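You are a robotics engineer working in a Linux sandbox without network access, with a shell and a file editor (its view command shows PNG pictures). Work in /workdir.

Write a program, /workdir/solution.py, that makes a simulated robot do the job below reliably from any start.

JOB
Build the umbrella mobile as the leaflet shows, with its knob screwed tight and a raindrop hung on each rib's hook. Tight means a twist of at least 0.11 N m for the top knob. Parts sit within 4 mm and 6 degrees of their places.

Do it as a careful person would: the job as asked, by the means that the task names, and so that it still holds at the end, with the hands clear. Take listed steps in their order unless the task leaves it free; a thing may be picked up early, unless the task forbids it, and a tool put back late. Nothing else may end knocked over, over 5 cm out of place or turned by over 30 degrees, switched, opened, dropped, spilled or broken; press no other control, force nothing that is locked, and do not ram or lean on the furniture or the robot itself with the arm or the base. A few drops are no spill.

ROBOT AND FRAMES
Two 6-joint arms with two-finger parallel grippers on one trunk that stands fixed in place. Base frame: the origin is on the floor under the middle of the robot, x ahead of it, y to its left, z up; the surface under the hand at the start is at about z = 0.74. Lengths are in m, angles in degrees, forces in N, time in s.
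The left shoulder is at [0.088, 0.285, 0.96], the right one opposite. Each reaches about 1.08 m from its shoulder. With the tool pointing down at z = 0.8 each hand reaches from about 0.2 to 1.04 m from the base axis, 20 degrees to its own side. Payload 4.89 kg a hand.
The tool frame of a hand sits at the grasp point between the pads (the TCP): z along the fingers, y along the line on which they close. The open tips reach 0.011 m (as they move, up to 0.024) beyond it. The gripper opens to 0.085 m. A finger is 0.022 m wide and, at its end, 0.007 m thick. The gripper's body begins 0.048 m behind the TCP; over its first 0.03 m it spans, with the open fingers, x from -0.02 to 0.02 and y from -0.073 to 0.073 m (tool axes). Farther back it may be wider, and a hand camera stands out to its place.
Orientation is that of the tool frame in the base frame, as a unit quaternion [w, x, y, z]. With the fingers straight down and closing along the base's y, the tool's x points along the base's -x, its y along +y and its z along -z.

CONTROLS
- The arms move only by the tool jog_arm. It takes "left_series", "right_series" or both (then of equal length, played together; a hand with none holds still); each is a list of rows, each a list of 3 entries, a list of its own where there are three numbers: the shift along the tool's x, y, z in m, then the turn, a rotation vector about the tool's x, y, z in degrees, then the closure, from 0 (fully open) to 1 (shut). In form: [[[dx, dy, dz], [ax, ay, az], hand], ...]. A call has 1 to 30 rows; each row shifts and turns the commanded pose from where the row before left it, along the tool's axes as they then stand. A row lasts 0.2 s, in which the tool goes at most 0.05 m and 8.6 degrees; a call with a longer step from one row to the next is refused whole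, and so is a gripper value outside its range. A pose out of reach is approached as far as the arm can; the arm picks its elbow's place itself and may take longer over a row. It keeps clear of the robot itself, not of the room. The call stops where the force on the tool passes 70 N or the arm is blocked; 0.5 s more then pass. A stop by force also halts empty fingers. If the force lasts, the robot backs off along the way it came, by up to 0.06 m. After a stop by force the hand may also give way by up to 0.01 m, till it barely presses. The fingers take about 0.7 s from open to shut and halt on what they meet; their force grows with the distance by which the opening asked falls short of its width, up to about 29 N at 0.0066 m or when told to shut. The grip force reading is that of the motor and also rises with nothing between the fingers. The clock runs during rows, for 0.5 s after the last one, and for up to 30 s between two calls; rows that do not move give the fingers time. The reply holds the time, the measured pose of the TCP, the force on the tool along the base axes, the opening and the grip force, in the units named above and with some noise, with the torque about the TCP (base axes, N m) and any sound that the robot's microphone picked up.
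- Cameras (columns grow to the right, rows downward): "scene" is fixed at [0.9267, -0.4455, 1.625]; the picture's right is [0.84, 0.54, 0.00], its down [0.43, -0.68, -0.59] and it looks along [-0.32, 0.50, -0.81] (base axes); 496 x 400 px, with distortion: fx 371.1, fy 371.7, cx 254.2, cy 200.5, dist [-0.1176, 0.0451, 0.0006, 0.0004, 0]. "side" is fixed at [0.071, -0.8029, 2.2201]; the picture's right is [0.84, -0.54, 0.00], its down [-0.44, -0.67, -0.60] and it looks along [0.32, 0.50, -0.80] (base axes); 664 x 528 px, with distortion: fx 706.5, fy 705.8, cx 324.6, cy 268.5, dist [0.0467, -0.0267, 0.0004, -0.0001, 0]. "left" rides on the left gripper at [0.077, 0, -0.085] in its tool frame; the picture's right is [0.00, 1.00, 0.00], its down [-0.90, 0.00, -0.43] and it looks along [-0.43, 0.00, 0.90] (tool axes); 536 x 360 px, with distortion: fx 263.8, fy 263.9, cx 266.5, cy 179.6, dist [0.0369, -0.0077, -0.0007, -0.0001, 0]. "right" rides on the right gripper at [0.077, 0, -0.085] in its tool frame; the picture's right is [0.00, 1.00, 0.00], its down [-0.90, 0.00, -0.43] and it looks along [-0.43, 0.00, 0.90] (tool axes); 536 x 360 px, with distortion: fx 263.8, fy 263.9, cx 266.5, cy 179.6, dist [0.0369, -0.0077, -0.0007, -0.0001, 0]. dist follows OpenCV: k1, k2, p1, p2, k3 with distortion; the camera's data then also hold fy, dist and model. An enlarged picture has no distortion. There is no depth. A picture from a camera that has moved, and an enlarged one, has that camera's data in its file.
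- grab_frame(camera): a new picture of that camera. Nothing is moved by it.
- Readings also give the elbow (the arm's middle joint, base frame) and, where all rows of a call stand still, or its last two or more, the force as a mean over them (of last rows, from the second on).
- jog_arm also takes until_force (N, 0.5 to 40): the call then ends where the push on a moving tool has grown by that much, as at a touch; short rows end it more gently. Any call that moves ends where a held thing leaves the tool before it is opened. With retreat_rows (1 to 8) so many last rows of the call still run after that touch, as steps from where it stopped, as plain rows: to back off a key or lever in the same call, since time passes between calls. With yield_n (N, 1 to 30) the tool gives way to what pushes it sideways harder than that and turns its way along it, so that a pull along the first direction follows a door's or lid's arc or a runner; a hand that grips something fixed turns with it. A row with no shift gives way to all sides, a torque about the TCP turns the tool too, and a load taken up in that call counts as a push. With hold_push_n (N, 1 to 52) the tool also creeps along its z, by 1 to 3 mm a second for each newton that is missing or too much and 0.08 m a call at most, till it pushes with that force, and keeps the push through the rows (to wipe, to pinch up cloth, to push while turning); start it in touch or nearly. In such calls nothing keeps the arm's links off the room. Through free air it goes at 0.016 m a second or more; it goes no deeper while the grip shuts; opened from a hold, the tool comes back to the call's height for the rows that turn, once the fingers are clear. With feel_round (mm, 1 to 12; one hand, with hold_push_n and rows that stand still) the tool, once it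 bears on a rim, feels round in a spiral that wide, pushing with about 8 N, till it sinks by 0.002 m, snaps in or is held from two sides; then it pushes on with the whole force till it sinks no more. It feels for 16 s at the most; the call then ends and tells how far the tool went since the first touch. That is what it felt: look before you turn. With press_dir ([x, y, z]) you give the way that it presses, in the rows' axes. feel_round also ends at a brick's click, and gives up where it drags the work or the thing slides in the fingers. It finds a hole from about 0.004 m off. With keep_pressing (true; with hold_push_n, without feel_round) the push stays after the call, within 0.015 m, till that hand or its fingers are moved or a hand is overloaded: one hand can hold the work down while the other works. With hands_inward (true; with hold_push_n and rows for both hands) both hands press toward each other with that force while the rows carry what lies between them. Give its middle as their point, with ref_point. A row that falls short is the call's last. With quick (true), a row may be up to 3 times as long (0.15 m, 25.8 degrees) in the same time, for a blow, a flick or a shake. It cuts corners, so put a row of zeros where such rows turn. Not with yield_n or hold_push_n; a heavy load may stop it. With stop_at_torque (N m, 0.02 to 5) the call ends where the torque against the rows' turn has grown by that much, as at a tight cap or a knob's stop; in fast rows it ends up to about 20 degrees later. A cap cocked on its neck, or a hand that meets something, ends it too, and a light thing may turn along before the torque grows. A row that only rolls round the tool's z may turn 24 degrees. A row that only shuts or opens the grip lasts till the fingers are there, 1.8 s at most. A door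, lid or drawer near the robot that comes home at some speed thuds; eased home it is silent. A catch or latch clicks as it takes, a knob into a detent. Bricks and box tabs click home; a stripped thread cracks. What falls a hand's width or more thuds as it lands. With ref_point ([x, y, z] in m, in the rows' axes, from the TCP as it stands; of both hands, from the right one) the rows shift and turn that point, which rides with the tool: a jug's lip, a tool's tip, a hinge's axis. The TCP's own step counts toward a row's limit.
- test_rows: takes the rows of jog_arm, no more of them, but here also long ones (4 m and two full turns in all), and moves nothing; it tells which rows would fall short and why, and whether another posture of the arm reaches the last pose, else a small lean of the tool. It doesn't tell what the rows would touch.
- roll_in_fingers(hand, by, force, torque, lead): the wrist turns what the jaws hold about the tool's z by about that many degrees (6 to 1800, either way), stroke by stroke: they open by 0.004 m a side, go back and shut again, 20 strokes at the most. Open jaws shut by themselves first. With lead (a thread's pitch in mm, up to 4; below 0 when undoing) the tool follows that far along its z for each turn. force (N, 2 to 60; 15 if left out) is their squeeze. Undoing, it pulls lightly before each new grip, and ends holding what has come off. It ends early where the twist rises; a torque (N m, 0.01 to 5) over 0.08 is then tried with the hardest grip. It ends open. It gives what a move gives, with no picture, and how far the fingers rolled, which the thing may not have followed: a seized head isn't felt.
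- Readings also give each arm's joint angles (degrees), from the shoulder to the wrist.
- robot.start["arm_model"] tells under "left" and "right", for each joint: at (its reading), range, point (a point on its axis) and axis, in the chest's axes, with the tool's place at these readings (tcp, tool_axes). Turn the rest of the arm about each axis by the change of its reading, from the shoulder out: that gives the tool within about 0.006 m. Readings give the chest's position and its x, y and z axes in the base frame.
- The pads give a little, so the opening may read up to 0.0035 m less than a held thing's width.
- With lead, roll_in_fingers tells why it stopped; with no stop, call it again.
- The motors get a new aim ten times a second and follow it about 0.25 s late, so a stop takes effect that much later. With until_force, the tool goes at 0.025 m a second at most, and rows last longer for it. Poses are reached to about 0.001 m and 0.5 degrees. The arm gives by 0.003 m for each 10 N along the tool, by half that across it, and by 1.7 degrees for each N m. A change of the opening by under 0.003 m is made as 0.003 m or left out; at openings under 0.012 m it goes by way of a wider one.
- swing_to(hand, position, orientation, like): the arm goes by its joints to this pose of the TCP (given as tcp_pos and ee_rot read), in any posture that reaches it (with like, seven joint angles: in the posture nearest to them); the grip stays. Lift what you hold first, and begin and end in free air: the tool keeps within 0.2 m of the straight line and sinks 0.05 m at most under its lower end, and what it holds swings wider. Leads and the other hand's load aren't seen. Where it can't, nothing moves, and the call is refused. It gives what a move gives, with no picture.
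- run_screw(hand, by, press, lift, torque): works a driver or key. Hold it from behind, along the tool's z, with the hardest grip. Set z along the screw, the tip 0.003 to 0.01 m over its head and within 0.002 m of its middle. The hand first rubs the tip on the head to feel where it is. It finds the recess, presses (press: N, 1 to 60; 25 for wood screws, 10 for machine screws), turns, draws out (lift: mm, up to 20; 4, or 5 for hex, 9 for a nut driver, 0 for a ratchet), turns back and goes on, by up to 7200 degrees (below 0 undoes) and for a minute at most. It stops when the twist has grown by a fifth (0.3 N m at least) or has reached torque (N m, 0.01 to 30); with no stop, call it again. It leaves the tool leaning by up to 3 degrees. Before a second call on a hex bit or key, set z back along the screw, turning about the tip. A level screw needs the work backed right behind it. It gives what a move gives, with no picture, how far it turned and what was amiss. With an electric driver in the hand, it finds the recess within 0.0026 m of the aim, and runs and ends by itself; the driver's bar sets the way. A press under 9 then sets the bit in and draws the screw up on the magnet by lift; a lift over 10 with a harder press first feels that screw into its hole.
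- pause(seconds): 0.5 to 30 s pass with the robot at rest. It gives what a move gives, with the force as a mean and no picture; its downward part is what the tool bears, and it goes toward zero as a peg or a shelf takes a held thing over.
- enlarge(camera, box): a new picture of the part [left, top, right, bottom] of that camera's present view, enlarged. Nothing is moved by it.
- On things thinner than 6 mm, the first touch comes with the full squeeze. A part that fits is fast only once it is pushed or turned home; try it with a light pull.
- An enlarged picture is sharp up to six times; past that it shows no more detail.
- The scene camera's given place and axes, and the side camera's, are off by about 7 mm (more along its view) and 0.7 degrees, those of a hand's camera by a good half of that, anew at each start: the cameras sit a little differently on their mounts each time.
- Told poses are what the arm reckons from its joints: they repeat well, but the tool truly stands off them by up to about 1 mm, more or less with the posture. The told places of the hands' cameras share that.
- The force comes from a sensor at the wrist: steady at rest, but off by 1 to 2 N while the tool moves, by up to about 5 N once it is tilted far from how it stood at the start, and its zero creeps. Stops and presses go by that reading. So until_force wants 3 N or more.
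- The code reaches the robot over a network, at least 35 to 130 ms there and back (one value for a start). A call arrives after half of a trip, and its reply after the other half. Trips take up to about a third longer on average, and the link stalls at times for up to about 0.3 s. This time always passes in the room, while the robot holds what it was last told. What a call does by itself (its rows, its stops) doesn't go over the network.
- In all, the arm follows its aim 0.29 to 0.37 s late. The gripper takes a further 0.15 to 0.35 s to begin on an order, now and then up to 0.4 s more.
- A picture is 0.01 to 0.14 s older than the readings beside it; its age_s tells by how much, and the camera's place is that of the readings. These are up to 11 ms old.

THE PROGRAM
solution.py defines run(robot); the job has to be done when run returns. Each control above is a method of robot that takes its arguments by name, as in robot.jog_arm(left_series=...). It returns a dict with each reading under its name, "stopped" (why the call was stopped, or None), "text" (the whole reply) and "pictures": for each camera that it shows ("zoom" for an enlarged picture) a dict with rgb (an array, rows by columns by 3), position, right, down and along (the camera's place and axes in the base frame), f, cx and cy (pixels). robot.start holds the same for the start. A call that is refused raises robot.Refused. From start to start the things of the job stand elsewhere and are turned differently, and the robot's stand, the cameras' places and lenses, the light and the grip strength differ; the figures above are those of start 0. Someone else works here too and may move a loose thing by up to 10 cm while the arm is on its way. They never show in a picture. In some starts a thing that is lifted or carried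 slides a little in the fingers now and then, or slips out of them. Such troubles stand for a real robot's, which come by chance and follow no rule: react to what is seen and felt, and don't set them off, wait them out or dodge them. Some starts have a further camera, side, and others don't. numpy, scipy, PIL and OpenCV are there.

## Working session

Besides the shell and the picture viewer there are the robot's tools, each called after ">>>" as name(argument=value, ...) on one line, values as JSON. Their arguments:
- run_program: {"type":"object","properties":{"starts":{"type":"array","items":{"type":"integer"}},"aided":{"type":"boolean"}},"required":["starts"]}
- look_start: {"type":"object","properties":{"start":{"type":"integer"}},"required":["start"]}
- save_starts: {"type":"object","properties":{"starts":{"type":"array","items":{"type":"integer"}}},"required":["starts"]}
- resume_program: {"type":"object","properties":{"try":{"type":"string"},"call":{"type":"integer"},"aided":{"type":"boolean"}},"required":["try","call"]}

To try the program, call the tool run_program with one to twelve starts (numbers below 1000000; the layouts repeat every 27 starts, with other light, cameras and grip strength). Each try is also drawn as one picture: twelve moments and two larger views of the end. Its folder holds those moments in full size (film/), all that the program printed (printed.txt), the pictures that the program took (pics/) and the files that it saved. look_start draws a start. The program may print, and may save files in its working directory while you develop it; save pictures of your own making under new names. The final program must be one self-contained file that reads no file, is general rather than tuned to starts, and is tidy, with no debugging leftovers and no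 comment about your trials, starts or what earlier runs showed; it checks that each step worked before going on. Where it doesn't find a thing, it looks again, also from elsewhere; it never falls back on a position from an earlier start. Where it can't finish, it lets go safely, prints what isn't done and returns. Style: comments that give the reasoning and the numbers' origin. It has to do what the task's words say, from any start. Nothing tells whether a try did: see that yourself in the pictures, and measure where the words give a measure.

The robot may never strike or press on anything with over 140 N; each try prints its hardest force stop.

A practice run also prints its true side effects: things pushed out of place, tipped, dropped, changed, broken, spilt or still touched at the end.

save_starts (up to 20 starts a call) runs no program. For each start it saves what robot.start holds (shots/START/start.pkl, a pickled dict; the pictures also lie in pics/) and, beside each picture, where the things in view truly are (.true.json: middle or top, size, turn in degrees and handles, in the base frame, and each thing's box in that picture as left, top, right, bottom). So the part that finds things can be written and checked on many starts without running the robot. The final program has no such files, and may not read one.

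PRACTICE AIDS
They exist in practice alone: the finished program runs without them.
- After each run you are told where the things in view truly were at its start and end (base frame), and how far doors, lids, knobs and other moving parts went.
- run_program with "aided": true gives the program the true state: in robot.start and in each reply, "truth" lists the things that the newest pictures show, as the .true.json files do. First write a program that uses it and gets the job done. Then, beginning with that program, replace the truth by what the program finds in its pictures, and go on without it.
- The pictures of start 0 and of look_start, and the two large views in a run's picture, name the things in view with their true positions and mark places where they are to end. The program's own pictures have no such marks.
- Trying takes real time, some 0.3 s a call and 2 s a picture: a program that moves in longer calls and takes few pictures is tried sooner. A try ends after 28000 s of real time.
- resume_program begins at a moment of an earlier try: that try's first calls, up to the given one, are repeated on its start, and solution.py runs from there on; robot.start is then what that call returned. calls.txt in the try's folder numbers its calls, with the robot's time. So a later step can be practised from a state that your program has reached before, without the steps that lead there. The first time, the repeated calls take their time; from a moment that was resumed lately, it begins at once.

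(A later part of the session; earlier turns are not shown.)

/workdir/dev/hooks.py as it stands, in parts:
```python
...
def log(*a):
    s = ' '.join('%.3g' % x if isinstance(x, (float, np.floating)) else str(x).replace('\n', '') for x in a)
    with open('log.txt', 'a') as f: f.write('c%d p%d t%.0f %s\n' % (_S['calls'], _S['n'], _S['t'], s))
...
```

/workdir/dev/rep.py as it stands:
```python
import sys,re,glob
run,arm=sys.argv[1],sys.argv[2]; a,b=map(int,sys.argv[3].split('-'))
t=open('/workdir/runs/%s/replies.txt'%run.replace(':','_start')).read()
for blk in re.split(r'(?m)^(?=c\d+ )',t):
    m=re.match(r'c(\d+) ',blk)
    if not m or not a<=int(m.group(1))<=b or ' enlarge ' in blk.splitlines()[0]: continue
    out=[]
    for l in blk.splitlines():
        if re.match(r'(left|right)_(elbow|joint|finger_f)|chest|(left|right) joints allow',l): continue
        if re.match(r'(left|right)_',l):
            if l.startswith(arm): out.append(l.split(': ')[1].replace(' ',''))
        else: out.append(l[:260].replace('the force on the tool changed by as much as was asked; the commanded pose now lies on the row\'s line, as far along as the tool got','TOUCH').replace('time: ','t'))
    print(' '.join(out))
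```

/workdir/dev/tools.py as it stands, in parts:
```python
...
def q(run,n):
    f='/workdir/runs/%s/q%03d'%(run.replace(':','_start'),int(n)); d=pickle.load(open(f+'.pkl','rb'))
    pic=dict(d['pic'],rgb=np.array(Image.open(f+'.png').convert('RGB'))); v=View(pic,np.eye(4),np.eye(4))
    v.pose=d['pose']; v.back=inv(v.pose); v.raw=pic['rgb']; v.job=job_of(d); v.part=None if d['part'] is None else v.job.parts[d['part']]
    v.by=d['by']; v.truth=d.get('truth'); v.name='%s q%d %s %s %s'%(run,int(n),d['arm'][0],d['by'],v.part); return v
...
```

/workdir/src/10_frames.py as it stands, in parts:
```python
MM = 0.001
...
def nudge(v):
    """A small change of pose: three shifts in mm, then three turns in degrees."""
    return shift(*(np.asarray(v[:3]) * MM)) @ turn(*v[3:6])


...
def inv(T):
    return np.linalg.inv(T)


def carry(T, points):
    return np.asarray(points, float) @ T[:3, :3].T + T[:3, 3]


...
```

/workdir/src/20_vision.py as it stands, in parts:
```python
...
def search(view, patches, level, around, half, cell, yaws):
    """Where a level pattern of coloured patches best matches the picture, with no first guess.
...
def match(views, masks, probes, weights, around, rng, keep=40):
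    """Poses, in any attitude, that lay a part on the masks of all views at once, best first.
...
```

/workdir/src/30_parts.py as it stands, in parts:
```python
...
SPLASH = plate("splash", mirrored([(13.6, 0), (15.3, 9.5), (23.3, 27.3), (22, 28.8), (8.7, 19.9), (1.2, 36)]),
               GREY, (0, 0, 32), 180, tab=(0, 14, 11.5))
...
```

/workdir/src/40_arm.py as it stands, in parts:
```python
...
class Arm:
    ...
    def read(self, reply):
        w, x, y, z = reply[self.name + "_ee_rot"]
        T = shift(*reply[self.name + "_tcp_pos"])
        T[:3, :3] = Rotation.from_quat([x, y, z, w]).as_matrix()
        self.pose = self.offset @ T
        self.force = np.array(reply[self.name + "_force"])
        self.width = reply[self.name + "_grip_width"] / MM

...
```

```bash
cd /workdir && grep -v "guess" runs/020_start63/log.txt | cut -c1-200 | grep -v "felt\|follow\| pad \| find " | head -120
```

```text
c22 p9 t43 calibrate left -0.8 [-0.8  -1.59 -4.69  0.06  0.34 -0.49  3.07 -2.16  0.08  0.67] [0.79 0.75 0.76 0.79 0.78 0.96]
c38 p15 t78 calibrate right -0.7 [-1.04  0.77  5.07  0.1  -0.01 -0.07 -0.32 -0.01  0.06  0.06] [0.8  0.76 0.79 0.77 0.78 0.94]
c42 p17 t87 == checkpoint duck 1 stored
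c49 p18 t105 gripped duck 1 4 4 [0.1 0.9 1.1]
c52 p18 t110 HEARD heard: thud
c53 p18 t112 CHAOS duck 1 [ 651.58 -321.25  931.22]
c53 p18 t112 TROUBLE the duck 1 has been dropped on purpose
c69 p24 t148 locate duck 1 [ 0.65 -0.32  0.77] 0.749 [ 651.59 -319.82  759.02   -0.84    0.77  -84.45]
c75 p27 t162 closer duck 1 [ 0.65 -0.32  0.77] 0.614 [ 652.1  -319.53  760.26   -0.07   -0.65  -84.38]
c75 p27 t162 gather duck 1 313 0.439 4 [  1.   0.  30. 180.   0.   0.] True
c79 p27 t177 reached False -0.446 [ 0.3  1.1 -0.3]
c80 p27 t179 gripped duck 1 4 4 [-1.3  0.5 -0.2]
c85 p28 t191 inspect duck 1 [-0.97  0.    0.89  0.   -0.46  0.  ] [0.72]
c93 p30 t206 confirm duck 1 left [1.23 0.27] [[0.78]] 0.533
c93 p30 t206 == checkpoint duck 2 stored
c98 p31 t218 gripped duck 2 4 4 [-0.3  1.3  0.8]
c102 p32 t226 inspect duck 2 [-1.76 -0.   -0.11 -0.    0.1   0.  ] [0.7]
c104 p32 t230 HEARD heard: thud
c105 p32 t231 CHAOS duck 2 [ 741.98   30.35 1074.62]
c105 p32 t231 TROUBLE the duck 2 has been dropped on purpose
c120 p38 t269 locate duck 2 [0.74 0.03 0.77] 0.484 [ 744.69   29.92  773.25   -1.11   -0.48 -174.65]
c126 p41 t284 closer duck 2 [0.74 0.03 0.78] 0.554 [ 744.82   29.92  773.5    -0.59   -0.2  -174.62]
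c126 p41 t284 gather duck 2 318 0.18 4 [  1.   0.  30. 180.   0.   0.] True
c129 p41 t298 reached False -0.209 [ 0.7 -0.3  0.5]
c130 p41 t299 gripped duck 2 4 4 [ 0.6 -0.1  0.4]
c135 p42 t310 inspect duck 2 [ 0.06  0.   -0.47 -0.   -0.06  0.  ] [0.65]
c143 p44 t325 confirm duck 2 right [0.37 0.25] [[0.81]] 0.663
c143 p44 t325 == checkpoint splash 1 stored
c151 p45 t345 gripped splash 1 4 4 [0.7 0.7 0.7]
c154 p45 t350 HEARD heard: thud
c155 p45 t351 CHAOS splash 1 [ 742.08 -311.45 1003.42]
c155 p45 t351 TROUBLE the splash 1 has been dropped on purpose
c171 p51 t387 locate splash 1 [ 0.74 -0.31  0.77] 0.992 [ 747.09 -312.55  767.18   27.41   12.18   91.23]
c177 p54 t401 closer splash 1 [ 0.75 -0.31  0.78] 0.781 [ 747.14 -312.46  767.09   27.35   11.76   91.48]
c177 p54 t401 gather splash 1 234 2.93 4 [ -6.34   0.    30.59 175.73   0.    38.96] True
c181 p54 t420 reached False 0.0497 [-0.6 -2.3  0.5]
c182 p54 t421 gripped splash 1 4 4 [-0.4 -2.2  0.9]
c187 p55 t435 inspect splash 1 [ 1.03 -0.    1.22  0.   -0.23  0.  ] [0.44]
c195 p57 t451 confirm splash 1 left [1.23 0.17] [[0.65]] 0.627
c195 p57 t451 == checkpoint splash 2 stored
c201 p58 t464 gripped splash 2 4 4 [ 0.6  0.3 -0.1]
c204 p58 t469 HEARD heard: thud
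c205 p58 t470 CHAOS splash 2 [ 788.68 -307.55  897.72]
c205 p58 t470 TROUBLE the splash 2 has been dropped on purpose
c221 p64 t507 locate splash 2 [ 0.79 -0.31  0.77] 0.841 [ 744.13 -366.3   741.94   73.3    64.14   65.26]
c227 p67 t522 closer splash 2 [ 0.76 -0.37  0.74] 0.602 [ 744.52 -365.91  741.53   73.33   63.77   65.38]
c227 p67 t522 gather splash 2 85 4.29 42.2 [ -17.82   20.92    7.74   12.17  122.78 -122.53] False
c231 p67 t538 reached True -0.00633 [-1.2  0.9  0.8]
c233 p67 t542 gripped splash 2 8.8 42.2 [ 1.4 -0.2  2.7]
c234 p67 t544 TROUBLE the fingers missed the splash 2
c250 p73 t581 locate splash 2 [ 0.76 -0.37  0.77] 0.913 [ 764.68 -354.44  741.99  -31.14  108.3  -107.87]
c256 p76 t596 closer splash 2 [ 0.77 -0.36  0.74] 0.573 [ 764.99 -354.16  740.2   -28.49  106.46 -109.58]
c256 p76 t596 gather splash 2 66 3.14 46 [  0.   -21.39  24.93 -70.96  70.96  68.18] False
c260 p76 t614 reached True -0.117 [-0.6  0.5  0.5]
c262 p76 t618 gripped splash 2 0 46 [-4.3  0.  10.6]
c263 p76 t620 TROUBLE the fingers missed the splash 2
c279 p82 t657 locate splash 2 [ 0.77 -0.36  0.77] 0.88 [ 765.22 -356.4   741.21  -35.69  103.94 -103.88]
c285 p85 t671 closer splash 2 [ 0.77 -0.37  0.74] 0.565 [ 765.19 -355.93  740.92  -35.61  103.76 -104.12]
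c285 p85 t671 gather splash 2 110 3.3 46 [  0.   -20.91  24.29 -69.82  69.82  68.94] False
c290 p85 t691 reached True 0.13 [-1.1  0.3  0.7]
c292 p85 t694 STOPPED jog_arm stopped in row 1 (right hand): the force on the tool passed its limit at 70 N (the readings are from after the stop); the commanded pose is now the measured one
c292 p85 t694 gripped splash 2 0 46 [ 0.3  1.2 -0.2]
c293 p85 t696 TROUBLE the fingers missed the splash 2
c309 p91 t732 locate splash 2 [ 0.77 -0.36  0.77] 0.876 [ 768.39 -355.    741.16   85.77   32.01   34.39]
c315 p94 t746 closer splash 2 [ 0.78 -0.36  0.74] 0.596 [ 768.5  -354.53  741.36   85.69   31.99   34.47]
c315 p94 t746 gather splash 2 95 3.43 46 [  0.    20.58  32.14  69.55  69.55 -69.11] False
c318 p94 t764 reached True 0.239 [-0.1  1.2  0.8]
c320 p94 t768 gripped splash 2 0 46 [-2.8 -1.7  9.8]
c321 p94 t770 TROUBLE the fingers missed the splash 2
c337 p100 t807 locate splash 2 [ 0.78 -0.36  0.77] 0.89 [ 768.36 -355.93  741.58   84.3    36.39   38.56]
c343 p103 t822 closer splash 2 [ 0.78 -0.36  0.74] 0.598 [ 768.6  -355.61  741.26  -43.07   99.53  -97.87]
c343 p103 t822 gather splash 2 91 3.47 43.1 [ -2.74 -21.05  19.97 -57.92  83.16  84.  ] False
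c348 p103 t842 reached True -0.234 [-0.1  1.1  1.2]
c350 p103 t846 gripped splash 2 44 43.1 [-0.5  1.1  0.3]
c356 p105 t860 inspect splash 2 [ 2.72 -0.59  0.07  0.84 -1.28 -0.98] [0.6  0.77]
c356 p105 t860 pass splash 2 12 1.43 4 [  0.   0.  32.   0. 180.   0.] 55.6 12
c364 p105 t883 gripped splash 2 4 4 [-1.3 -2.4 -2.8]
c370 p106 t898 inspect splash 2 [-0.17 -0.    0.07 -0.   -0.04 -0.  ] [0.27]
c380 p108 t916 confirm splash 2 right [0.15 0.15] [[0.86]] 0.58
c380 p108 t916 == checkpoint mast stored
c388 p109 t933 gripped mast 10 10 [-0.4  0.9  0.6]
c391 p109 t938 HEARD heard: thudstops so far: 1, the hardest at 70 N
c392 p109 t939 CHAOS mast [ 799.98 -170.65 1007.12]
c392 p109 t939 TROUBLE the mast has been dropped on purpose
c408 p115 t976 locate mast [ 0.8  -0.17  0.77] 0.61 [ 799.96 -170.4   747.33   -0.21    0.12  147.77]
c414 p118 t992 closer mast [ 0.8  -0.17  0.84] 0.584 [ 799.89 -169.61  746.09    0.35    0.3   -98.14]
c414 p118 t992 gather mast 536 0.147 10 [   0.      0.    158.    127.28 -127.28   -0.  ] True
c418 p118 t1010 reached False -1.88 [0.  0.9 4.3]
c420 p118 t1013 gripped mast 10.8 10 [0.4 2.1 4.4]
c426 p120 t1024 inspect mast [ 0.44 -1.36 -2.26 -0.31 -0.48 -2.3 ] [0.79 0.03 0.41 0.79 0.27 0.59]
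c435 p122 t1039 confirm mast left [0.91 0.27] [[0.8]] 1
c435 p122 t1039 == checkpoint hub stored
c440 p123 t1051 gripped hub 56 56 [0.3 1.3 0.3]
c444 p123 t1057 CHAOS hub [ 653.98 -199.15  862.12]
c444 p123 t1057 TROUBLE the hub has been dropped on purpose
c460 p129 t1092 locate hub [ 0.65 -0.2   0.77] 0.688 [ 653.9  -199.74  783.74    0.78   -0.25  -80.33]
c466 p132 t1107 closer hub [ 0.65 -0.2   0.77] 0.57 [ 653.84 -199.48  784.06   -0.37    0.35   40.56]
c466 p132 t1107 gather hub 425 0.119 56 [  0.     0.     8.    46.59 173.87   0.  ] True
c472 p132 t1126 reached False -3.28 [0.5 0.8 0.2]
c474 p132 t1130 gripped hub 56 56 [ 1.   3.9 -0.3]
c480 p134 t1143 inspect hub [ 0.24 -0.28  1.03 -0.63 -0.53 -0.05] [0.73 0.54]
c491 p136 t1165 confirm hub left [1.08 0.05] [[0.8]] 1
c491 p136 t1165 == checkpoint rib 1 stored
c499 p137 t1185 gripped rib 1 4 4 [1.6 1.3 0.4]
c502 p137 t1190 HEARD heard: thudstops so far: 1, the hardest at 70 N
c503 p137 t1192 CHAOS rib 1 [ 517.   245.5 1036.2]
c503 p137 t1192 TROUBLE the rib 1 has been dropped on purpose
c519 p143 t1235 locate rib 1 [0.52 0.23 0.77] 0.515 [505.9  269.1  793.53  14.81   4.13 -69.33]
c525 p146 t1252 closer rib 1 [0.52 0.22 0.79] 0.175 [598.62 231.05 744.89  51.63 -37.88  99.83]
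c531 p149 t1267 locate rib 1 [0.72 0.23 0.77] 0.2 [706.61 245.17 796.95 104.6  143.03  -2.68]
c538 p152 t1288 locate rib 1 [0.32 0.23 0.77] 0 None
c545 p155 t1307 locate rib 1 [0.52 0.03 0.77] 0.312 [505.89 269.54 792.79  15.5    3.31 -69.72]
c551 p158 t1321 closer rib 1 [0.52 0.22 0.79] 0.153 [597.02 230.35 747.7   49.8  -33.63 100.87]
c557 p161 t1334 locate rib 1 [0.52 0.43 0.77] 0 None
c564 p164 t1352 locate rib 1 [0.72 0.03 0.77] 0 None
c570 p167 t1365 locate rib 1 [0.72 0.43 0.77] 0 None
c577 p170 t1386 locate rib 1 [0.32 0.03 0.77] 0 None
c583 p173 t1397 locate rib 1 [0.32 0.43 0.77] 0 None
c590 p176 t1417 locate rib 1 [ 0.52 -0.17  0.77] 0 None
c597 p179 t1436 locate rib 1 [ 0.32 -0.17  0.77] 0 None
```

```bash
cd /workdir && cat dev/rec.py dev/tools.py; awk '/^c519 /,/^c526 /' runs/020_start63/log.txt | cut -c1-170 | sort -k6 -n -r | head -12; python3 dev/rec.py 020:63 143 146
```

```text
# dev/rec.py [-v] RUN:START n [n ...]: re-run recognise on views n-2..n, draw the result
exec(open('/workdir/dev/tools.py').read())
def meet(views):
    A=0;b=0
    for v in views:
        d=unit(v.pose[:3,:3]@np.r_[(v.size/2-v.centre)/v.f,1]); M=np.eye(3)-np.outer(d,d); A=A+M; b=b+M@place(v.pose)
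    return np.linalg.solve(A,b)
def rec(run,n):
    views=[q(run,k) for k in (n-2,n-1,n)]; v=views[-1]; close=v.f>900
    t=time.time(); merit,T=v.job.recognise(v.part,views,meet(views),close)
    return views,merit,T,time.time()-t
if __name__=='__main__' and len(sys.argv)>1:
    QUIET='-v' not in sys.argv; ims=[]
    for a in sys.argv[1:]:
        if a=='-v': continue
        if ':' in a: run=a; continue
        views,merit,T,t=rec(run,int(a)); part=views[-1].part
        print(run,a,part,'%.2f'%merit,None if T is None else as_nudge(T@shift(*part.kind.solid.mean(0))),'%.1fs'%t)
        ims+=[overlay(v,[] if T is None else [(T,m) for m in part.kind.models],float(os.environ.get('S',0.6))) for v in views]
    tile(ims,int(os.environ.get('C',6)))
import json,glob,os,sys,pickle,time
from PIL import Image
for _f in sorted(glob.glob('/workdir/src/*.py')): exec(compile(open(_f).read(),_f,'exec'))
np.set_printoptions(precision=2,suppress=True,linewidth=170)
QUIET=False
def log(*a):
    if not QUIET: print(*['%.3g'%x if isinstance(x,(float,np.floating)) else x for x in a])
def P(T): return '[%.4f %.4f %.4f yaw %.2f]' % (*place(T), yaw_of(T))
class _R:
    Refused=KeyError
    start=dict(pictures={k: dict(f=1, cx=1, cy=1, rgb=np.zeros((2, 2, 3))) for k in ('left', 'right')})
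    for k in ('left', 'right'): start.update({k + '_ee_rot': [0, 0, 1, 0], k + '_tcp_pos': [0, 0, 0], k + '_force': [0, 0, 0], k + '_grip_width': 0})
def job_of(d):
    job=Job(_R()); vars(job).update(d['job']); vars(job.left).update(d['left']); vars(job.right).update(d['right'])
    for p, (state, pose, play) in zip(job.parts, d['parts']): p.state, p.pose, p.play = state, pose, play
    for a, i in zip(job.arms, d['loads']): a.load = None if i is None else job.parts[i]
    return job
def q(run,n):
    f='/workdir/runs/%s/q%03d'%(run.replace(':','_start'),int(n)); d=pickle.load(open(f+'.pkl','rb'))
    pic=dict(d['pic'],rgb=np.array(Image.open(f+'.png').convert('RGB'))); v=View(pic,np.eye(4),np.eye(4))
    v.pose=d['pose']; v.back=inv(v.pose); v.raw=pic['rgb']; v.job=job_of(d); v.part=None if d['part'] is None else v.job.parts[d['part']]
    v.by=d['by']; v.truth=d.get('truth'); v.name='%s q%d %s %s %s'%(run,int(n),d['arm'][0],d['by'],v.part); return v
def rect(view,T,x0,x1,y0,y1,ppm,grid=5,label=10):
    """picture of plane (x,y) of frame T, mm ranges; y up"""
    xs=x0+(np.arange(int((x1-x0)*ppm))+.5)/ppm; ys=y1-(np.arange(int((y1-y0)*ppm))+.5)/ppm
    X,Y=np.meshgrid(xs,ys); P=carry(T,np.stack([X,Y,0*X],-1)*MM)
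    im=cv2.remap(view.raw,view.project(P).astype(np.float32),None,cv2.INTER_CUBIC)
    if grid:
        for gx in np.arange(np.ceil(x0/grid)*grid,x1,grid):
            for gy in np.arange(np.ceil(y0/grid)*grid,y1,grid):
                cv2.circle(im,(int((gx-x0)*ppm),int((y1-gy)*ppm)),1,(255,255,255) if (gx%label or gy%label) else (0,255,255),-1)
            if gx%label==0: cv2.putText(im,'%d'%gx,(int((gx-x0)*ppm)-8,12),0,0.4,(255,0,255),1)
        for gy in np.arange(np.ceil(y0/label)*label,y1,label): cv2.putText(im,'%d'%gy,(0,int((y1-gy)*ppm)+4),0,0.4,(255,0,255),1)
    return im
def tile(ims,cols,out='/workdir/v/a.png'):
    w=max(i.shape[1] for i in ims); h=max(i.shape[0] for i in ims); rows=(len(ims)+cols-1)//cols
    W=np.zeros((h*rows,w*cols,3),np.uint8)
    for k,i in enumerate(ims): W[(k//cols)*h:(k//cols)*h+i.shape[0],(k%cols)*w:(k%cols)*w+i.shape[1]]=i
    Image.fromarray(W).save(out)
def overlay(view,items,s=1.0,rot=True):
    im=cv2.resize(view.raw,None,fx=s,fy=s,interpolation=cv2.INTER_CUBIC)
    for T,m in items:
        Tc=inv(view.pose)@T; o=m.seen_from(place(inv(Tc)))
        for u in view.pixels(carry(Tc,o.points)):
            u=(u+.5)*s-.5
            if abs(u).max()<1e4: cv2.circle(im,(int(u[0]*16),int(u[1]*16)),12,(255,0,255),-1,cv2.LINE_AA,4)
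    im=im[::-1,::-1].copy() if rot else im
    cv2.putText(im,view.name,(3,12),0,0.45,(255,255,0),1)
    return im
c1338 p515 t3368 END cpu 206
c995 p359 t2476 locate rib 1 [0.52 0.22 0.77] 0.462 [505.47 269.22 793.55  14.84   3.95 -69.33]
c995 p359 t2476    guess -70.2 1 [0.32 0.   0.19] [522.04 224.15 789.65   2.1   14.67 -59.67]
c980 p353 t2436 locate rib 1 [ 0.32 -0.38  0.77] 0 None
c973 p350 t2416 locate rib 1 [ 0.72 -0.38  0.77] 0 None
c967 p347 t2402 locate rib 1 [ 0.52 -0.38  0.77] 0 None
c961 p344 t2386 locate rib 1 [ 0.72 -0.18  0.77] 0 None
c954 p341 t2369 locate rib 1 [ 0.32 -0.18  0.77] 0 None
c947 p338 t2350 locate rib 1 [ 0.52 -0.18  0.77] 0 None
c940 p335 t2330 locate rib 1 [0.32 0.42 0.77] 0 None
c934 p332 t2319 locate rib 1 [0.32 0.02 0.77] 0 None
c927 p329 t2297 locate rib 1 [0.72 0.42 0.77] 0 None
020:63 143 rib 1 0.52 [522.87 224.44 786.12  14.81   4.12 -69.32] 1.1s
020:63 146 rib 1 0.17 [554.24 246.85 787.11  45.95 -33.23 101.55] 1.7s
```

```bash
cd /workdir && grep -v "guess" runs/020_start65/log.txt | cut -c1-200 | grep -v "follow\| pad \| find " | awk '/checkpoint hub/,0' | head -120
```

```text
c400 p101 t942 == checkpoint hub stored
c405 p102 t954 gripped hub 56 56 [ 0.  -0.2  0.6]
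c409 p102 t960 CHAOS hub [ 655.56 -250.54  861.26]
c409 p102 t960 TROUBLE the hub has been dropped on purpose
c425 p108 t995 locate hub [ 0.66 -0.25  0.77] 0.719 [ 656.08 -250.07  783.06    0.4    -0.03  -76.05]
c431 p111 t1010 closer hub [ 0.66 -0.25  0.77] 0.783 [ 656.14 -250.18  783.32    0.11    0.08  -76.23]
c431 p111 t1010 gather hub 455 0.103 56 [   0.      0.      8.     46.59 -173.87   -0.  ] True
c437 p111 t1030 reached False -3.19 [ 0.1 -0.3  0.2]
c439 p111 t1034 gripped hub 56 56 [-0.5 -0.3 -0.7]
c440 p111 t1035 STOPPED jog_arm stopped in row 6 (right hand): the held thing left the tool; the commanded pose is now the measured one
c440 p111 t1035 TROUBLE the hub has slipped out of the fingers
c456 p117 t1071 locate hub [ 0.66 -0.25  0.77] 0.706 [ 655.89 -249.96  783.22    0.16   -0.01  -73.59]
c462 p120 t1085 closer hub [ 0.66 -0.25  0.77] 0.718 [ 655.99 -249.7   783.29    0.19    0.17  -73.49]
c462 p120 t1085 gather hub 482 0.47 56 [  0.     0.     8.   173.87 -46.59   0.  ] True
c467 p120 t1102 reached False -2.86 [ 0.1 -0.4  0.5]
c469 p120 t1105 gripped hub 56 56 [-0.1 -0.3 -0.5]
c475 p122 t1118 inspect hub [ 0.36  0.36  0.89 -0.    0.03  0.18] [0.64 0.35]
c481 p123 t1133 felt hub 6 [0. 0. 0. 0. 0. 0.] True [-0.4   0.8   6.46] [0.3 0.2 1. ]
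c482 p123 t1134 felt hub 12 [0. 0. 0. 0. 0. 0.] True [-0.93  0.99  6.56] [-0.2  0.   1.5]
c485 p123 t1139 felt hub 6 (1.1, 0, 0, 0, 0, 0) True [ 0.52 -0.2   6.76] [-0.2 -0.1  1. ]
c486 p123 t1140 felt hub 12 (1.1, 0, 0, 0, 0, 0) True [ 0.39 -0.15  6.76] [-0.7  0.4  1. ]
c490 p123 t1146 felt hub 6 (-1.1, 0, 0, 0, 0, 0) True [-1.07  0.59  6.56] [-0.1 -0.2  1.3]
c491 p123 t1147 felt hub 12 (-1.1, 0, 0, 0, 0, 0) True [-1.38  0.78  6.56] [-0.2  0.1  1.3]
c495 p123 t1153 felt hub 6 (0, 1.1, 0, 0, 0, 0) True [-0.48 -0.9   6.66] [0.1 0.  1.1]
c496 p123 t1154 felt hub 12 (0, 1.1, 0, 0, 0, 0) True [-0.45  0.22  6.46] [-0.5  0.2  1.4]
c499 p123 t1159 felt hub 6 (0, -1.1, 0, 0, 0, 0) True [0.41 1.19 6.46] [ 0.  -0.1  1. ]
c500 p123 t1160 felt hub 12 (0, -1.1, 0, 0, 0, 0) True [0.19 1.19 6.46] [0.1 0.4 1.3]
c504 p123 t1166 felt hub 6 (0, 0, 0, 0, 0, 8) True [-0.42 -0.09  6.66] [0.2 0.7 1. ]
c505 p123 t1167 felt hub 12 (0, 0, 0, 0, 0, 8) True [-0.32  0.18  6.66] [0.  0.4 1.4]
c508 p123 t1172 felt hub 6 (0, 0, 0, 0, 0, -8) True [-0.32  0.4   6.66] [-0.3 -0.1  1. ]
c509 p123 t1173 felt hub 12 (0, 0, 0, 0, 0, -8) True [-0.18  0.35  6.56] [0.2 0.5 0.9]
c513 p123 t1179 felt hub 6 (0, 0, 0, 0, 0, 16) True [-0.37  0.05 14.06] [-0.6  1.5 -0.4]
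c514 p123 t1180 felt hub 12 (0, 0, 0, 0, 0, 16) True [-0.28  0.09 13.86] [-1.4  1.7  0.9]
c519 p123 t1187 felt hub 6 (0, 0, 0, 0, 0, -16) True [-0.21 -0.54 22.16] [ 0.  -2.5 -0.8]
c520 p123 t1189 felt hub 12 (0, 0, 0, 0, 0, -16) True [-0.21 -0.31 21.86] [ 0.  -3.   0.8]
c523 p123 t1194 felt hub 6 (0, 0, 0, 0, 0, 23) True [-0.6   0.5  26.46] [-0.9 -0.1  0.4]
c524 p123 t1195 felt hub 12 (0, 0, 0, 0, 0, 23) True [-0.95  0.78 26.06] [-1.5 -0.1  1.6]
c527 p123 t1200 felt hub 6 (0, 0, 0, 0, 0, -23) True [ 0.34  0.39 26.36] [-0.7  0.1  1.1]
c528 p123 t1202 felt hub 12 (0, 0, 0, 0, 0, -23) True [-0.1   0.63 26.16] [-0.7  0.1  1.6]
c531 p123 t1207 felt hub 6 (0, 0, 0, 0, 0, 30) True [ 0.15  0.09 26.46] [-0.3  0.5  0.4]
c532 p123 t1209 felt hub 12 (0, 0, 0, 0, 0, 30) True [-0.73  0.55 26.16] [-1.  -0.1  1.5]
c537 p123 t1218 felt hub 6 (np.float64(2.2), np.float64(0.0), 0, 0, 0, 0) True [ 1.82 -0.36  6.56] [ 0.  -0.2  0.8]
c538 p123 t1219 felt hub 12 (np.float64(2.2), np.float64(0.0), 0, 0, 0, 0) True [ 1.73 -0.4   6.56] [0.2 0.6 1.1]
c542 p123 t1224 felt hub 6 (np.float64(1.5556349186104048), np.float64(1.5556349186104046), 0, 0, 0, 0) True [ 0.99 -1.64  6.46] [-1.4  1.4  0.5]
c543 p123 t1226 felt hub 12 (np.float64(1.5556349186104048), np.float64(1.5556349186104046), 0, 0, 0, 0) True [ 0.45 -1.45  6.46] [-2.1  1.6  1.2]
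c547 p123 t1231 felt hub 6 (np.float64(1.3471114790620887e-16), np.float64(2.2), 0, 0, 0, 0) True [-0.54 -1.7   7.36] [-2.6  1.3 -1.3]
c548 p123 t1233 felt hub 12 (np.float64(1.3471114790620887e-16), np.float64(2.2), 0, 0, 0, 0) True [-0.85 -1.51  6.66] [-2.8  1.5  0.6]
c552 p123 t1238 felt hub 6 (np.float64(-1.5556349186104046), np.float64(1.5556349186104048), 0, 0, 0, 0) True [-1.66  0.2   6.86] [-2.9 -0.4 -0.3]
c553 p123 t1240 felt hub 12 (np.float64(-1.5556349186104046), np.float64(1.5556349186104048), 0, 0, 0, 0) True [-2.24  0.26  6.66] [-3.5 -0.2 -0.8]
c557 p123 t1245 felt hub 6 (np.float64(-2.2), np.float64(2.6942229581241775e-16), 0, 0, 0, 0) True [-1.86  1.32  6.56] [-2.4 -0.9  0.5]
c558 p123 t1247 felt hub 12 (np.float64(-2.2), np.float64(2.6942229581241775e-16), 0, 0, 0, 0) True [-1.82  1.46  6.46] [-2.2 -1.   0.3]
c563 p123 t1254 felt hub 6 (np.float64(-1.555634918610405), np.float64(-1.5556349186104046), 0, 0, 0, 0) True [-0.37  2.14  6.26] [-0.5 -0.3  0.5]
c564 p123 t1255 felt hub 12 (np.float64(-1.555634918610405), np.float64(-1.5556349186104046), 0, 0, 0, 0) True [-0.42  2.01  6.16] [-0.9  0.   1.4]
c569 p123 t1262 felt hub 6 (np.float64(-4.0413344371862655e-16), np.float64(-2.2), 0, 0, 0, 0) True [1.14 1.53 6.46] [-0.5  0.6  1. ]
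c570 p123 t1264 felt hub 12 (np.float64(-4.0413344371862655e-16), np.float64(-2.2), 0, 0, 0, 0) True [0.65 1.63 6.46] [-0.2  0.2  1.1]
c573 p123 t1268 felt hub 6 (np.float64(1.5556349186104044), np.float64(-1.555634918610405), 0, 0, 0, 0) True [1.61 0.76 6.66] [-0.3  0.7  0.4]
c574 p123 t1269 felt hub 12 (np.float64(1.5556349186104044), np.float64(-1.555634918610405), 0, 0, 0, 0) True [1.3  0.95 6.56] [-0.4  0.1  1. ]
c575 p123 t1270 TROUBLE the hub did not go home
c580 p125 t1278 inspect hub [-0.22 -0.05  6.58 -0.07  1.39 -0.38] [0.76 0.55]
c586 p126 t1293 felt hub 6 [0. 0. 0. 0. 0. 0.] True [ 0.21  0.87 -0.2 ] [-0.3  0.6  0.7]
c590 p127 t1298 confirm hub left [0.98 0.07] [[0.75]] 1
c590 p127 t1298 == checkpoint rib 1 stored
c596 p128 t1313 gripped rib 1 4 4 [ 0.6 -0.7  1.5]
c599 p128 t1318 HEARD heard: thud
c600 p128 t1320 CHAOS rib 1 [ 573.9  261.2 1035.5]
c600 p128 t1320 TROUBLE the rib 1 has been dropped on purpose
c616 p134 t1356 locate rib 1 [0.57 0.24 0.77] 0.89 [621.52 297.79 758.05   3.55  87.79 150.5 ]
c622 p137 t1371 closer rib 1 [0.57 0.3  0.76] 0.895 [621.14 297.98 758.24   3.69  87.69 150.55]
c622 p137 t1371 gather rib 1 2 6.4 7.5 [117.05  25.22 -21.25  87.89 -22.81 -22.81] False
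c627 p137 t1391 reached True 2.94 [1.4 1.1 3.9]
c629 p137 t1394 gripped rib 1 0 7.5 [1.8 1.8 2.9]
c630 p137 t1395 TROUBLE the fingers missed the rib 1
c646 p143 t1430 locate rib 1 [0.57 0.3  0.77] 0.904 [621.2  297.79 757.77   3.72  87.83 150.5 ]
c652 p146 t1445 closer rib 1 [0.57 0.3  0.76] 0.896 [621.37 297.74 758.45   3.78  87.7  150.56]
c652 p146 t1445 gather rib 1 5 6.17 7.47 [120.78  23.63 -20.05  89.76 -35.03 -19.74] False
c657 p146 t1466 reached True 3.7 [1.8 1.6 3.9]
c659 p146 t1468 gripped rib 1 0 7.47 [1.6 1.4 3.1]
c660 p146 t1470 TROUBLE the fingers missed the rib 1
c676 p152 t1505 locate rib 1 [0.57 0.3  0.77] 0.899 [621.27 297.94 758.02   3.76  87.7  150.61]
c682 p155 t1520 closer rib 1 [0.57 0.3  0.76] 0.899 [621.34 297.9  758.3    3.63  87.62 150.62]
c682 p155 t1520 gather rib 1 1 7.29 4 [ 99.9   25.79 -23.    89.37  12.51  12.51] False
c685 p155 t1537 reached True 1.18 [0.2 0.4 1.9]
c687 p155 t1540 gripped rib 1 0 4 [-0.3  0.6  1.7]
c688 p155 t1542 TROUBLE the fingers missed the rib 1
c704 p161 t1576 locate rib 1 [0.57 0.3  0.77] 0.902 [621.43 297.85 757.94   3.98  86.82 150.59]
c710 p164 t1591 closer rib 1 [0.57 0.31 0.76] 0.897 [621.45 297.74 758.11   3.92  86.71 150.58]
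c710 p164 t1591 TROUBLE there is no room to grip the rib 1
c724 p170 t1625 locate rib 1 [0.57 0.31 0.77] 0.898 [621.39 297.92 758.07   3.96  86.84 150.59]
c730 p173 t1640 closer rib 1 [0.57 0.31 0.76] 0.893 [621.49 297.78 758.33   3.87  86.77 150.56]
c730 p173 t1640 TROUBLE there is no room to grip the rib 1
c744 p179 t1673 locate rib 1 [0.57 0.31 0.77] 0.904 [621.42 297.66 757.84   4.06  86.86 150.54]
c750 p182 t1688 closer rib 1 [0.57 0.3  0.76] 0.86 [621.44 297.83 758.43   3.97  86.8  150.66]
c750 p182 t1688 TROUBLE there is no room to grip the rib 1
c764 p188 t1721 locate rib 1 [0.57 0.31 0.77] 0.905 [621.44 297.77 758.07   3.88  86.82 150.52]
c770 p191 t1736 closer rib 1 [0.57 0.31 0.76] 0.893 [621.29 298.01 758.5    3.92  86.64 150.68]
c770 p191 t1736 TROUBLE there is no room to grip the rib 1
c771 p191 t1743 END cpu 99.3
```

```bash
cd /workdir && S=0.8 C=3 python3 dev/rec.py 020:63 143 146 020:65 137 149 
```

```text
020:63 143 rib 1 0.52 [522.87 224.44 786.12  14.81   4.12 -69.32] 1.0s
020:63 146 rib 1 0.17 [554.24 246.85 787.11  45.95 -33.23 101.55] 1.7s
020:65 137 rib 1 0.89 [573.28 304.87 758.53   3.69  87.69 150.55] 1.1s
020:65 149 rib 1 0.00 None 0.3s
```

View /workdir/v/a.png

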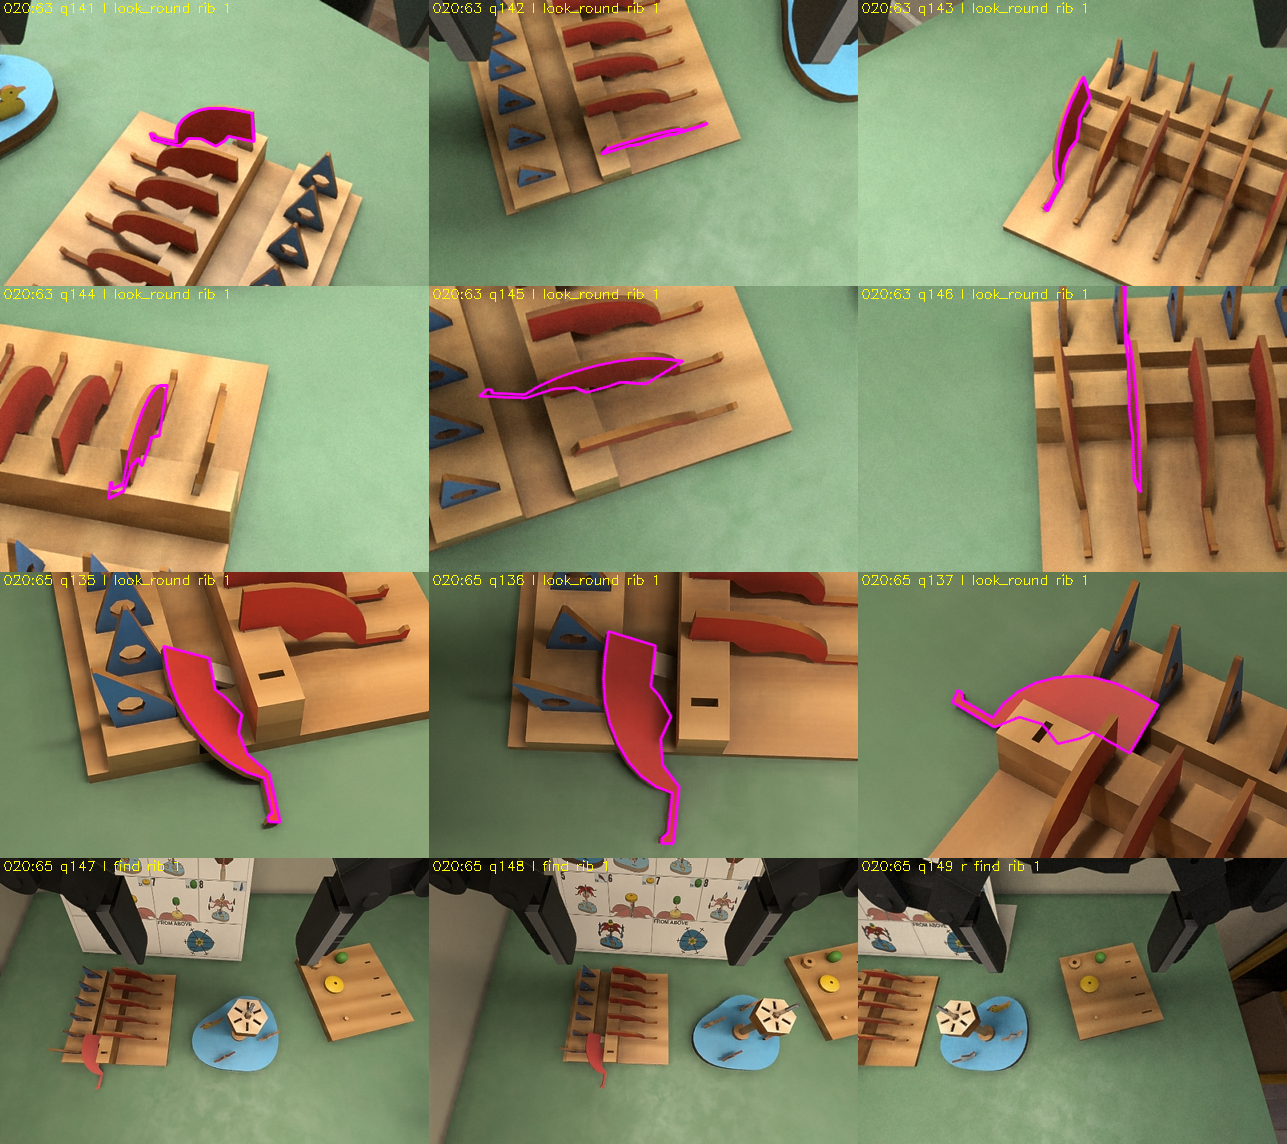

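```bash
cd /workdir && cat > /tmp/t.py <<'E'
exec(open('/workdir/dev/tools.py').read())
for v in ([744.52,-365.91,741.53,73.33,63.77,65.38],[764.99,-354.16,740.2,-28.49,106.46,-109.58],[765.19,-355.93,740.92,-35.61,103.76,-104.12],[768.5,-354.53,741.36,85.69,31.99,34.47],[768.6,-355.61,741.26,-43.07,99.53,-97.87]):
    T=nudge(v); print('splash normal',T[:3,1], np.degrees(np.arccos(abs(T[2,1]))), carry(T,SPLASH.solid)[:,2].min()*1000, carry(T,SPLASH.solid)[:,2].max()*1000)
print(q('020:63',67).job.table)
T=nudge([621.14,297.98,758.24,3.69,87.69,150.55]); print(T[:3,1], carry(T,np.array([[8,0,0],[8,0,30],[17,0,-16],[60,0,20],[84,0,-25],[115,0,-25],[115,0,-17]])*MM)*1000)
j=q('020:65',137).job; print(j.table, carry(inv(j.where['rack'])@T,np.array([[8,0,0],[8,0,30],[17,0,-16],[60,0,20],[84,0,-25],[115,0,-25],[115,0,-17]])*MM)*1000)
for g in ([117.05,25.22,-21.25,87.89,-22.81,-22.81],[120.78,23.63,-20.05,89.76,-35.03,-19.74],[99.9,25.79,-23.,89.37,12.51,12.51]):
    G=T@nudge(g); print(G[:3,:3].T.ravel(), carry(G,[[0,0,0.0243]])*1000)
E
python3 /tmp/t.py; python3 dev/rep.py 020:65 left 625-630 | cut -c1-200;  python3 dev/rep.py 020:65 left 684-688 | cut -c1-200; grep -h -A3 "gather" runs/01[5-9]*/log.txt | grep "gather\|reached\|gripped" | cut -d' ' -f4- | cut -c1-110 | paste - - - | grep False | grep -v True$ | awk '{$1=$1};1' | cut -c1-220 | head -40
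```

```text
splash normal [-0.   -0.02  1.  ] 1.3958104711459896 738.9121553452477 744.0261685945285
splash normal [ 0.05 -0.01 -1.  ] 3.167321278438198 737.5053605614407 744.1818025089842
splash normal [ 0.03  0.01 -1.  ] 1.6502285914450556 738.5757804481568 743.8609768313532
splash normal [-0.02 -0.01  1.  ] 1.5630798851778678 738.9194111054939 744.1379536990977
splash normal [ 0.01  0.02 -1.  ] 1.1792893983516919 738.5975137420812 743.51044205793
0.739276726392957
[-0.07 -0.49  0.87] [[613.19 298.84 758.13]
 [615.79 324.79 772.95]
 [602.85 285.97 750.1 ]
 [563.23 321.74 767.29]
 [535.47 285.39 744.73]
 [504.65 288.72 744.31]
 [505.34 295.64 748.26]]
0.738834282725189 [[ -35.24  -52.03   11.3 ]
 [ -61.25  -50.11   26.11]
 [ -22.1   -62.02    3.27]
 [ -56.82 -102.57   20.46]
 [ -19.75 -129.37   -2.1 ]
 [ -22.28 -160.26   -2.53]
 [ -29.21 -159.75    1.42]]
[-0.84  0.33 -0.43  0.09  0.87  0.49  0.54  0.38 -0.75] [[514.42 288.96 749.76]]
[-0.75  0.49 -0.44  0.26  0.83  0.49  0.6   0.26 -0.76] [[512.46 288.27 748.87]]
[-0.97 -0.03  0.23  0.09  0.87  0.49 -0.21  0.5  -0.84] [[513.04 288.36 747.52]]
c625 jog_arm {} t1383.4 [0.4801,0.2656,0.7985] [0.263,0.113,0.929,0.235] [1.6,1.6,3.6] [1.17,1.47,3.56] [-0.36,0.48,-0.03] 0.0196
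c626 jog_arm {} t1384.7 [0.4794,0.2643,0.7985] [0.263,0.113,0.929,0.235] [1.0,1.3,4.1] [1.03,1.24,3.67] [-0.36,0.44,-0.04] 0.0196
c627 jog_arm {'until_force': 4} t1390.7 [0.4998,0.2785,0.7701] [0.263,0.113,0.929,0.235] [1.4,1.1,3.9] [-0.3,0.39,0.0] 0.0196 stopped in row 27 (left hand): TOUCH
c628 jog_arm {} t1392.0 [0.4998,0.2785,0.7701] [0.263,0.113,0.929,0.235] [0.8,1.5,3.7] [1.08,1.45,3.7] [-0.33,0.37,-0.04] 0.0196
c629 jog_arm {} t1393.7 [0.499,0.2779,0.7702] [0.263,0.113,0.929,0.235] [1.8,1.8,2.9] [1.49,1.69,3.33] [-0.35,0.44,-0.02] 0.0
c630 jog_arm {} t1395.2 [0.499,0.2778,0.7702] [0.263,0.113,0.929,0.235] [1.8,1.8,3.1] [1.59,1.75,3.34] [-0.36,0.44,-0.03] 0.02
c684 jog_arm {} t1530.8 [0.5269,0.2558,0.8019] [-0.114,0.012,0.959,0.259] [-0.6,0.2,1.5] [-0.31,0.26,0.97] [-0.12,-0.08,-0.05] 0.016
c685 jog_arm {'until_force': 4} t1537.1 [0.5186,0.2758,0.769] [-0.114,0.012,0.959,0.259] [0.2,0.4,1.9] [-0.18,0.01,0.04] 0.016 stopped in row 29 (left hand): TOUCH
c686 jog_arm {} t1538.4 [0.5186,0.2758,0.769] [-0.114,0.012,0.959,0.259] [-0.1,0.7,1.6] [-0.09,0.62,1.74] [-0.18,-0.01,0.02] 0.016
c687 jog_arm {} t1539.9 [0.5186,0.2758,0.7691] [-0.114,0.012,0.959,0.259] [-0.3,0.6,1.7] [-0.12,0.65,1.58] [-0.19,-0.05,0.01] 0.0
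c688 jog_arm {} t1541.6 [0.5186,0.2758,0.7691] [-0.114,0.012,0.959,0.259] [-0.1,0.7,1.6] [-0.12,0.66,1.54] [-0.2,-0.02,0.02] 0.016
gather drop 1 108 0.147 4 [ 0. 0. 71. 180. 0. 0.] True reached False -0.607 [-0.6 -0.5 0.2] gripped drop 1 4 4 [-0.1 0. 0.3]
gather mast 421 2.89 16 [ 19.92 -11.47 79.17 -95.4 25.56 121.42] False reached True -0.94 [-2.6 -1. 0.2] gripped mast 15.7 16 [-2.3 -0.6 -0.6]
gather drop 5 88 0.44 4 [ 0. 0. 71. 180. 0. 0.] True reached False -0.595 [ 0.2 -1.2 1.5] gripped drop 5 4 4 [ 0.4 -1.5 1.7]
gather splash 1 374 0.781 4 [ -3.12 0. 31.67 0. 168. 0. ] True reached False -1.3 [-1.2 0.3 0.1] gripped splash 1 4 4 [-1.1 0.2 0.3]
gather splash 1 253 2.9 46 [ -0. 19.67 20.57 69.45 -69.45 69.18] False reached True 0.229 [ 0.2 -0.9 1. ] gripped splash 1 46.8 46 [-0.6 -0.7 2.4]
gather splash 1 485 2.86 14 [ -0. -21.38 -11.58 -69.14 -69.14 -69.37] False reached True 0.189 [-0.4 0.1 1.7] gripped splash 1 14 14 [0.1 0.1 1. ]
gather splash 2 213 0.455 4 [ 0. 0. 32. 0. 180. 0.] True reached False -0.519 [0.5 0.2 0.9] gripped splash 2 4 4 [0.5 0.1 1.1]
gather hub 437 0.0621 56 [ 0. 0. 8. 127.28 -127.28 -0. ] True reached False -4.18 [0.4 0.3 0.3] gripped hub 56 56 [ 0.6 0. -0.4]
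gather splash 1 101 3.06 14 [ -0. -17.95 -19.65 -42.46 42.46 82.55] False reached True -0.0751 [ 0.9 -0.9 -1. ] gripped splash 1 0 14 [ 0.1 -1.1 -2.1]
gather splash 1 75 3.43 4 [ 27.09 0. -11.41 -77.86 -0. 162.29] False reached False -2.57 [ 0.8 -1.6 -2.2] gripped splash 1 0 4 [ 1.7 -1.8 0. ]
gather splash 1 238 2.82 4 [-25.02 -0. -11.23 110.39 0. 142.17] False reached True -1.53 [-0.4 -0.3 0.8] gripped splash 1 0 4 [-0.9 -0.3 -0.2]
gather splash 1 108 3.2 48.9 [-18.69 -5.37 -0.51 22.63 56.2 92.35] False reached False -2.66 [0.2 0.3 0.8] gripped splash 1 0 48.9 [-11.3 6.5 21.1]
gather splash 1 371 2.99 46 [ 0. -19.69 20.47 -69.22 -69.22 -69.32] False reached True -0.0452 [-0.1 -0.2 0.4] gripped splash 1 46.8 46 [ 0.1 -0.3 -0.3]
gather hub 477 2.42 56 [ -6.5 -3.75 -22.85 -69.56 -18.64 -135.42] False reached False -3.34 [-0.5 0.1 0.8] gripped hub 56.4 56 [-0.8 0.2 0.1]
```

```bash
cd /workdir && cat dev/sub.py dev/rep.py; cat > /tmp/w.py <<'E'
import re,glob
import numpy as np
# force change between hover (before feel) and first 35 mm of lift, per gripped event
out={}
for d in sorted(glob.glob('/workdir/runs/01[89]_start*'))+sorted(glob.glob('/workdir/runs/020_start*')):
    calls={}
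    for blk in re.split(r'\n(?=c\d+ )',open(d+'/replies.txt').read()):
        n=int(blk.split()[0][1:]); calls[n]=blk
    for l in open(d+'/log.txt'):
        m=re.match(r'c(\d+) \S+ \S+ gripped (\w+)',l)
        if not m: continue
        n=int(m[1])
        for side in ('left','right'):
            def g(k,key):
                x=re.search(side+'_'+key+r': \[(.*?)\]',calls.get(k,''))
                return None if x is None else np.array(eval(x[1]))
            p0,p1=g(n,'tcp_pos'),g(n+1,'tcp_pos')
            if p0 is None or p1 is None or p1[2]-p0[2]<0.02: continue
            k=n-1
            while 'until_force' not in calls[k].split('\n')[0]: k-=1
            f0,f1=g(k-1,'mean force'),g(n+1,'mean force')
            if f0 is None or f1 is None: continue
            out.setdefault(m[2],[]).append((f0[2]-f1[2],g(k-1,'force')[2]-g(n+1,'force')[2]))
for k,v in out.items():
    v=np.array(v); print(k,len(v),np.round([v.mean(0),v.std(0),v.min(0),v.max(0)],2).T.tolist())
E
python3 /tmp/w.py
```

```text
def sub(p,*pairs):
    p='/workdir/'+p; s=open(p).read()
    for a,b in pairs:
        assert s.count(a)==1,(a,s.count(a)); s=s.replace(a,b)
    open(p,'w').write(s)
import sys,re,glob
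run,arm=sys.argv[1],sys.argv[2]; a,b=map(int,sys.argv[3].split('-'))
t=open('/workdir/runs/%s/replies.txt'%run.replace(':','_start')).read()
for blk in re.split(r'(?m)^(?=c\d+ )',t):
    m=re.match(r'c(\d+) ',blk)
    if not m or not a<=int(m.group(1))<=b or ' enlarge ' in blk.splitlines()[0]: continue
    out=[]
    for l in blk.splitlines():
        if re.match(r'(left|right)_(elbow|joint|finger_f)|chest|(left|right) joints allow',l): continue
        if re.match(r'(left|right)_',l):
            if l.startswith(arm): out.append(l.split(': ')[1].replace(' ',''))
        else: out.append(l[:260].replace('the force on the tool changed by as much as was asked; the commanded pose now lies on the row\'s line, as far along as the tool got','TOUCH').replace('time: ','t'))
    print(' '.join(out))
duck 45 [[0.39, 0.41, -0.81, 1.28], [0.53, 0.5, -1.0, 1.3]]
splash 49 [[0.36, 0.36, -0.49, 1.11], [0.53, 0.4, -0.1, 1.3]]
mast 22 [[0.78, 1.07, -0.36, 5.38], [1.03, 1.27, -0.4, 6.3]]
hub 18 [[0.71, 0.45, 0.02, 1.56], [0.92, 0.5, 0.3, 2.0]]
rib 45 [[0.4, 0.29, -0.55, 0.89], [0.53, 0.38, -0.5, 1.3]]
cap 7 [[0.57, 0.34, 0.16, 1.17], [0.7, 0.41, 0.1, 1.3]]
knob 6 [[0.48, 0.22, 0.28, 0.94], [0.63, 0.34, 0.2, 1.0]]
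drop 36 [[0.26, 0.3, -0.32, 0.86], [0.47, 0.42, -0.4, 1.3]]
```

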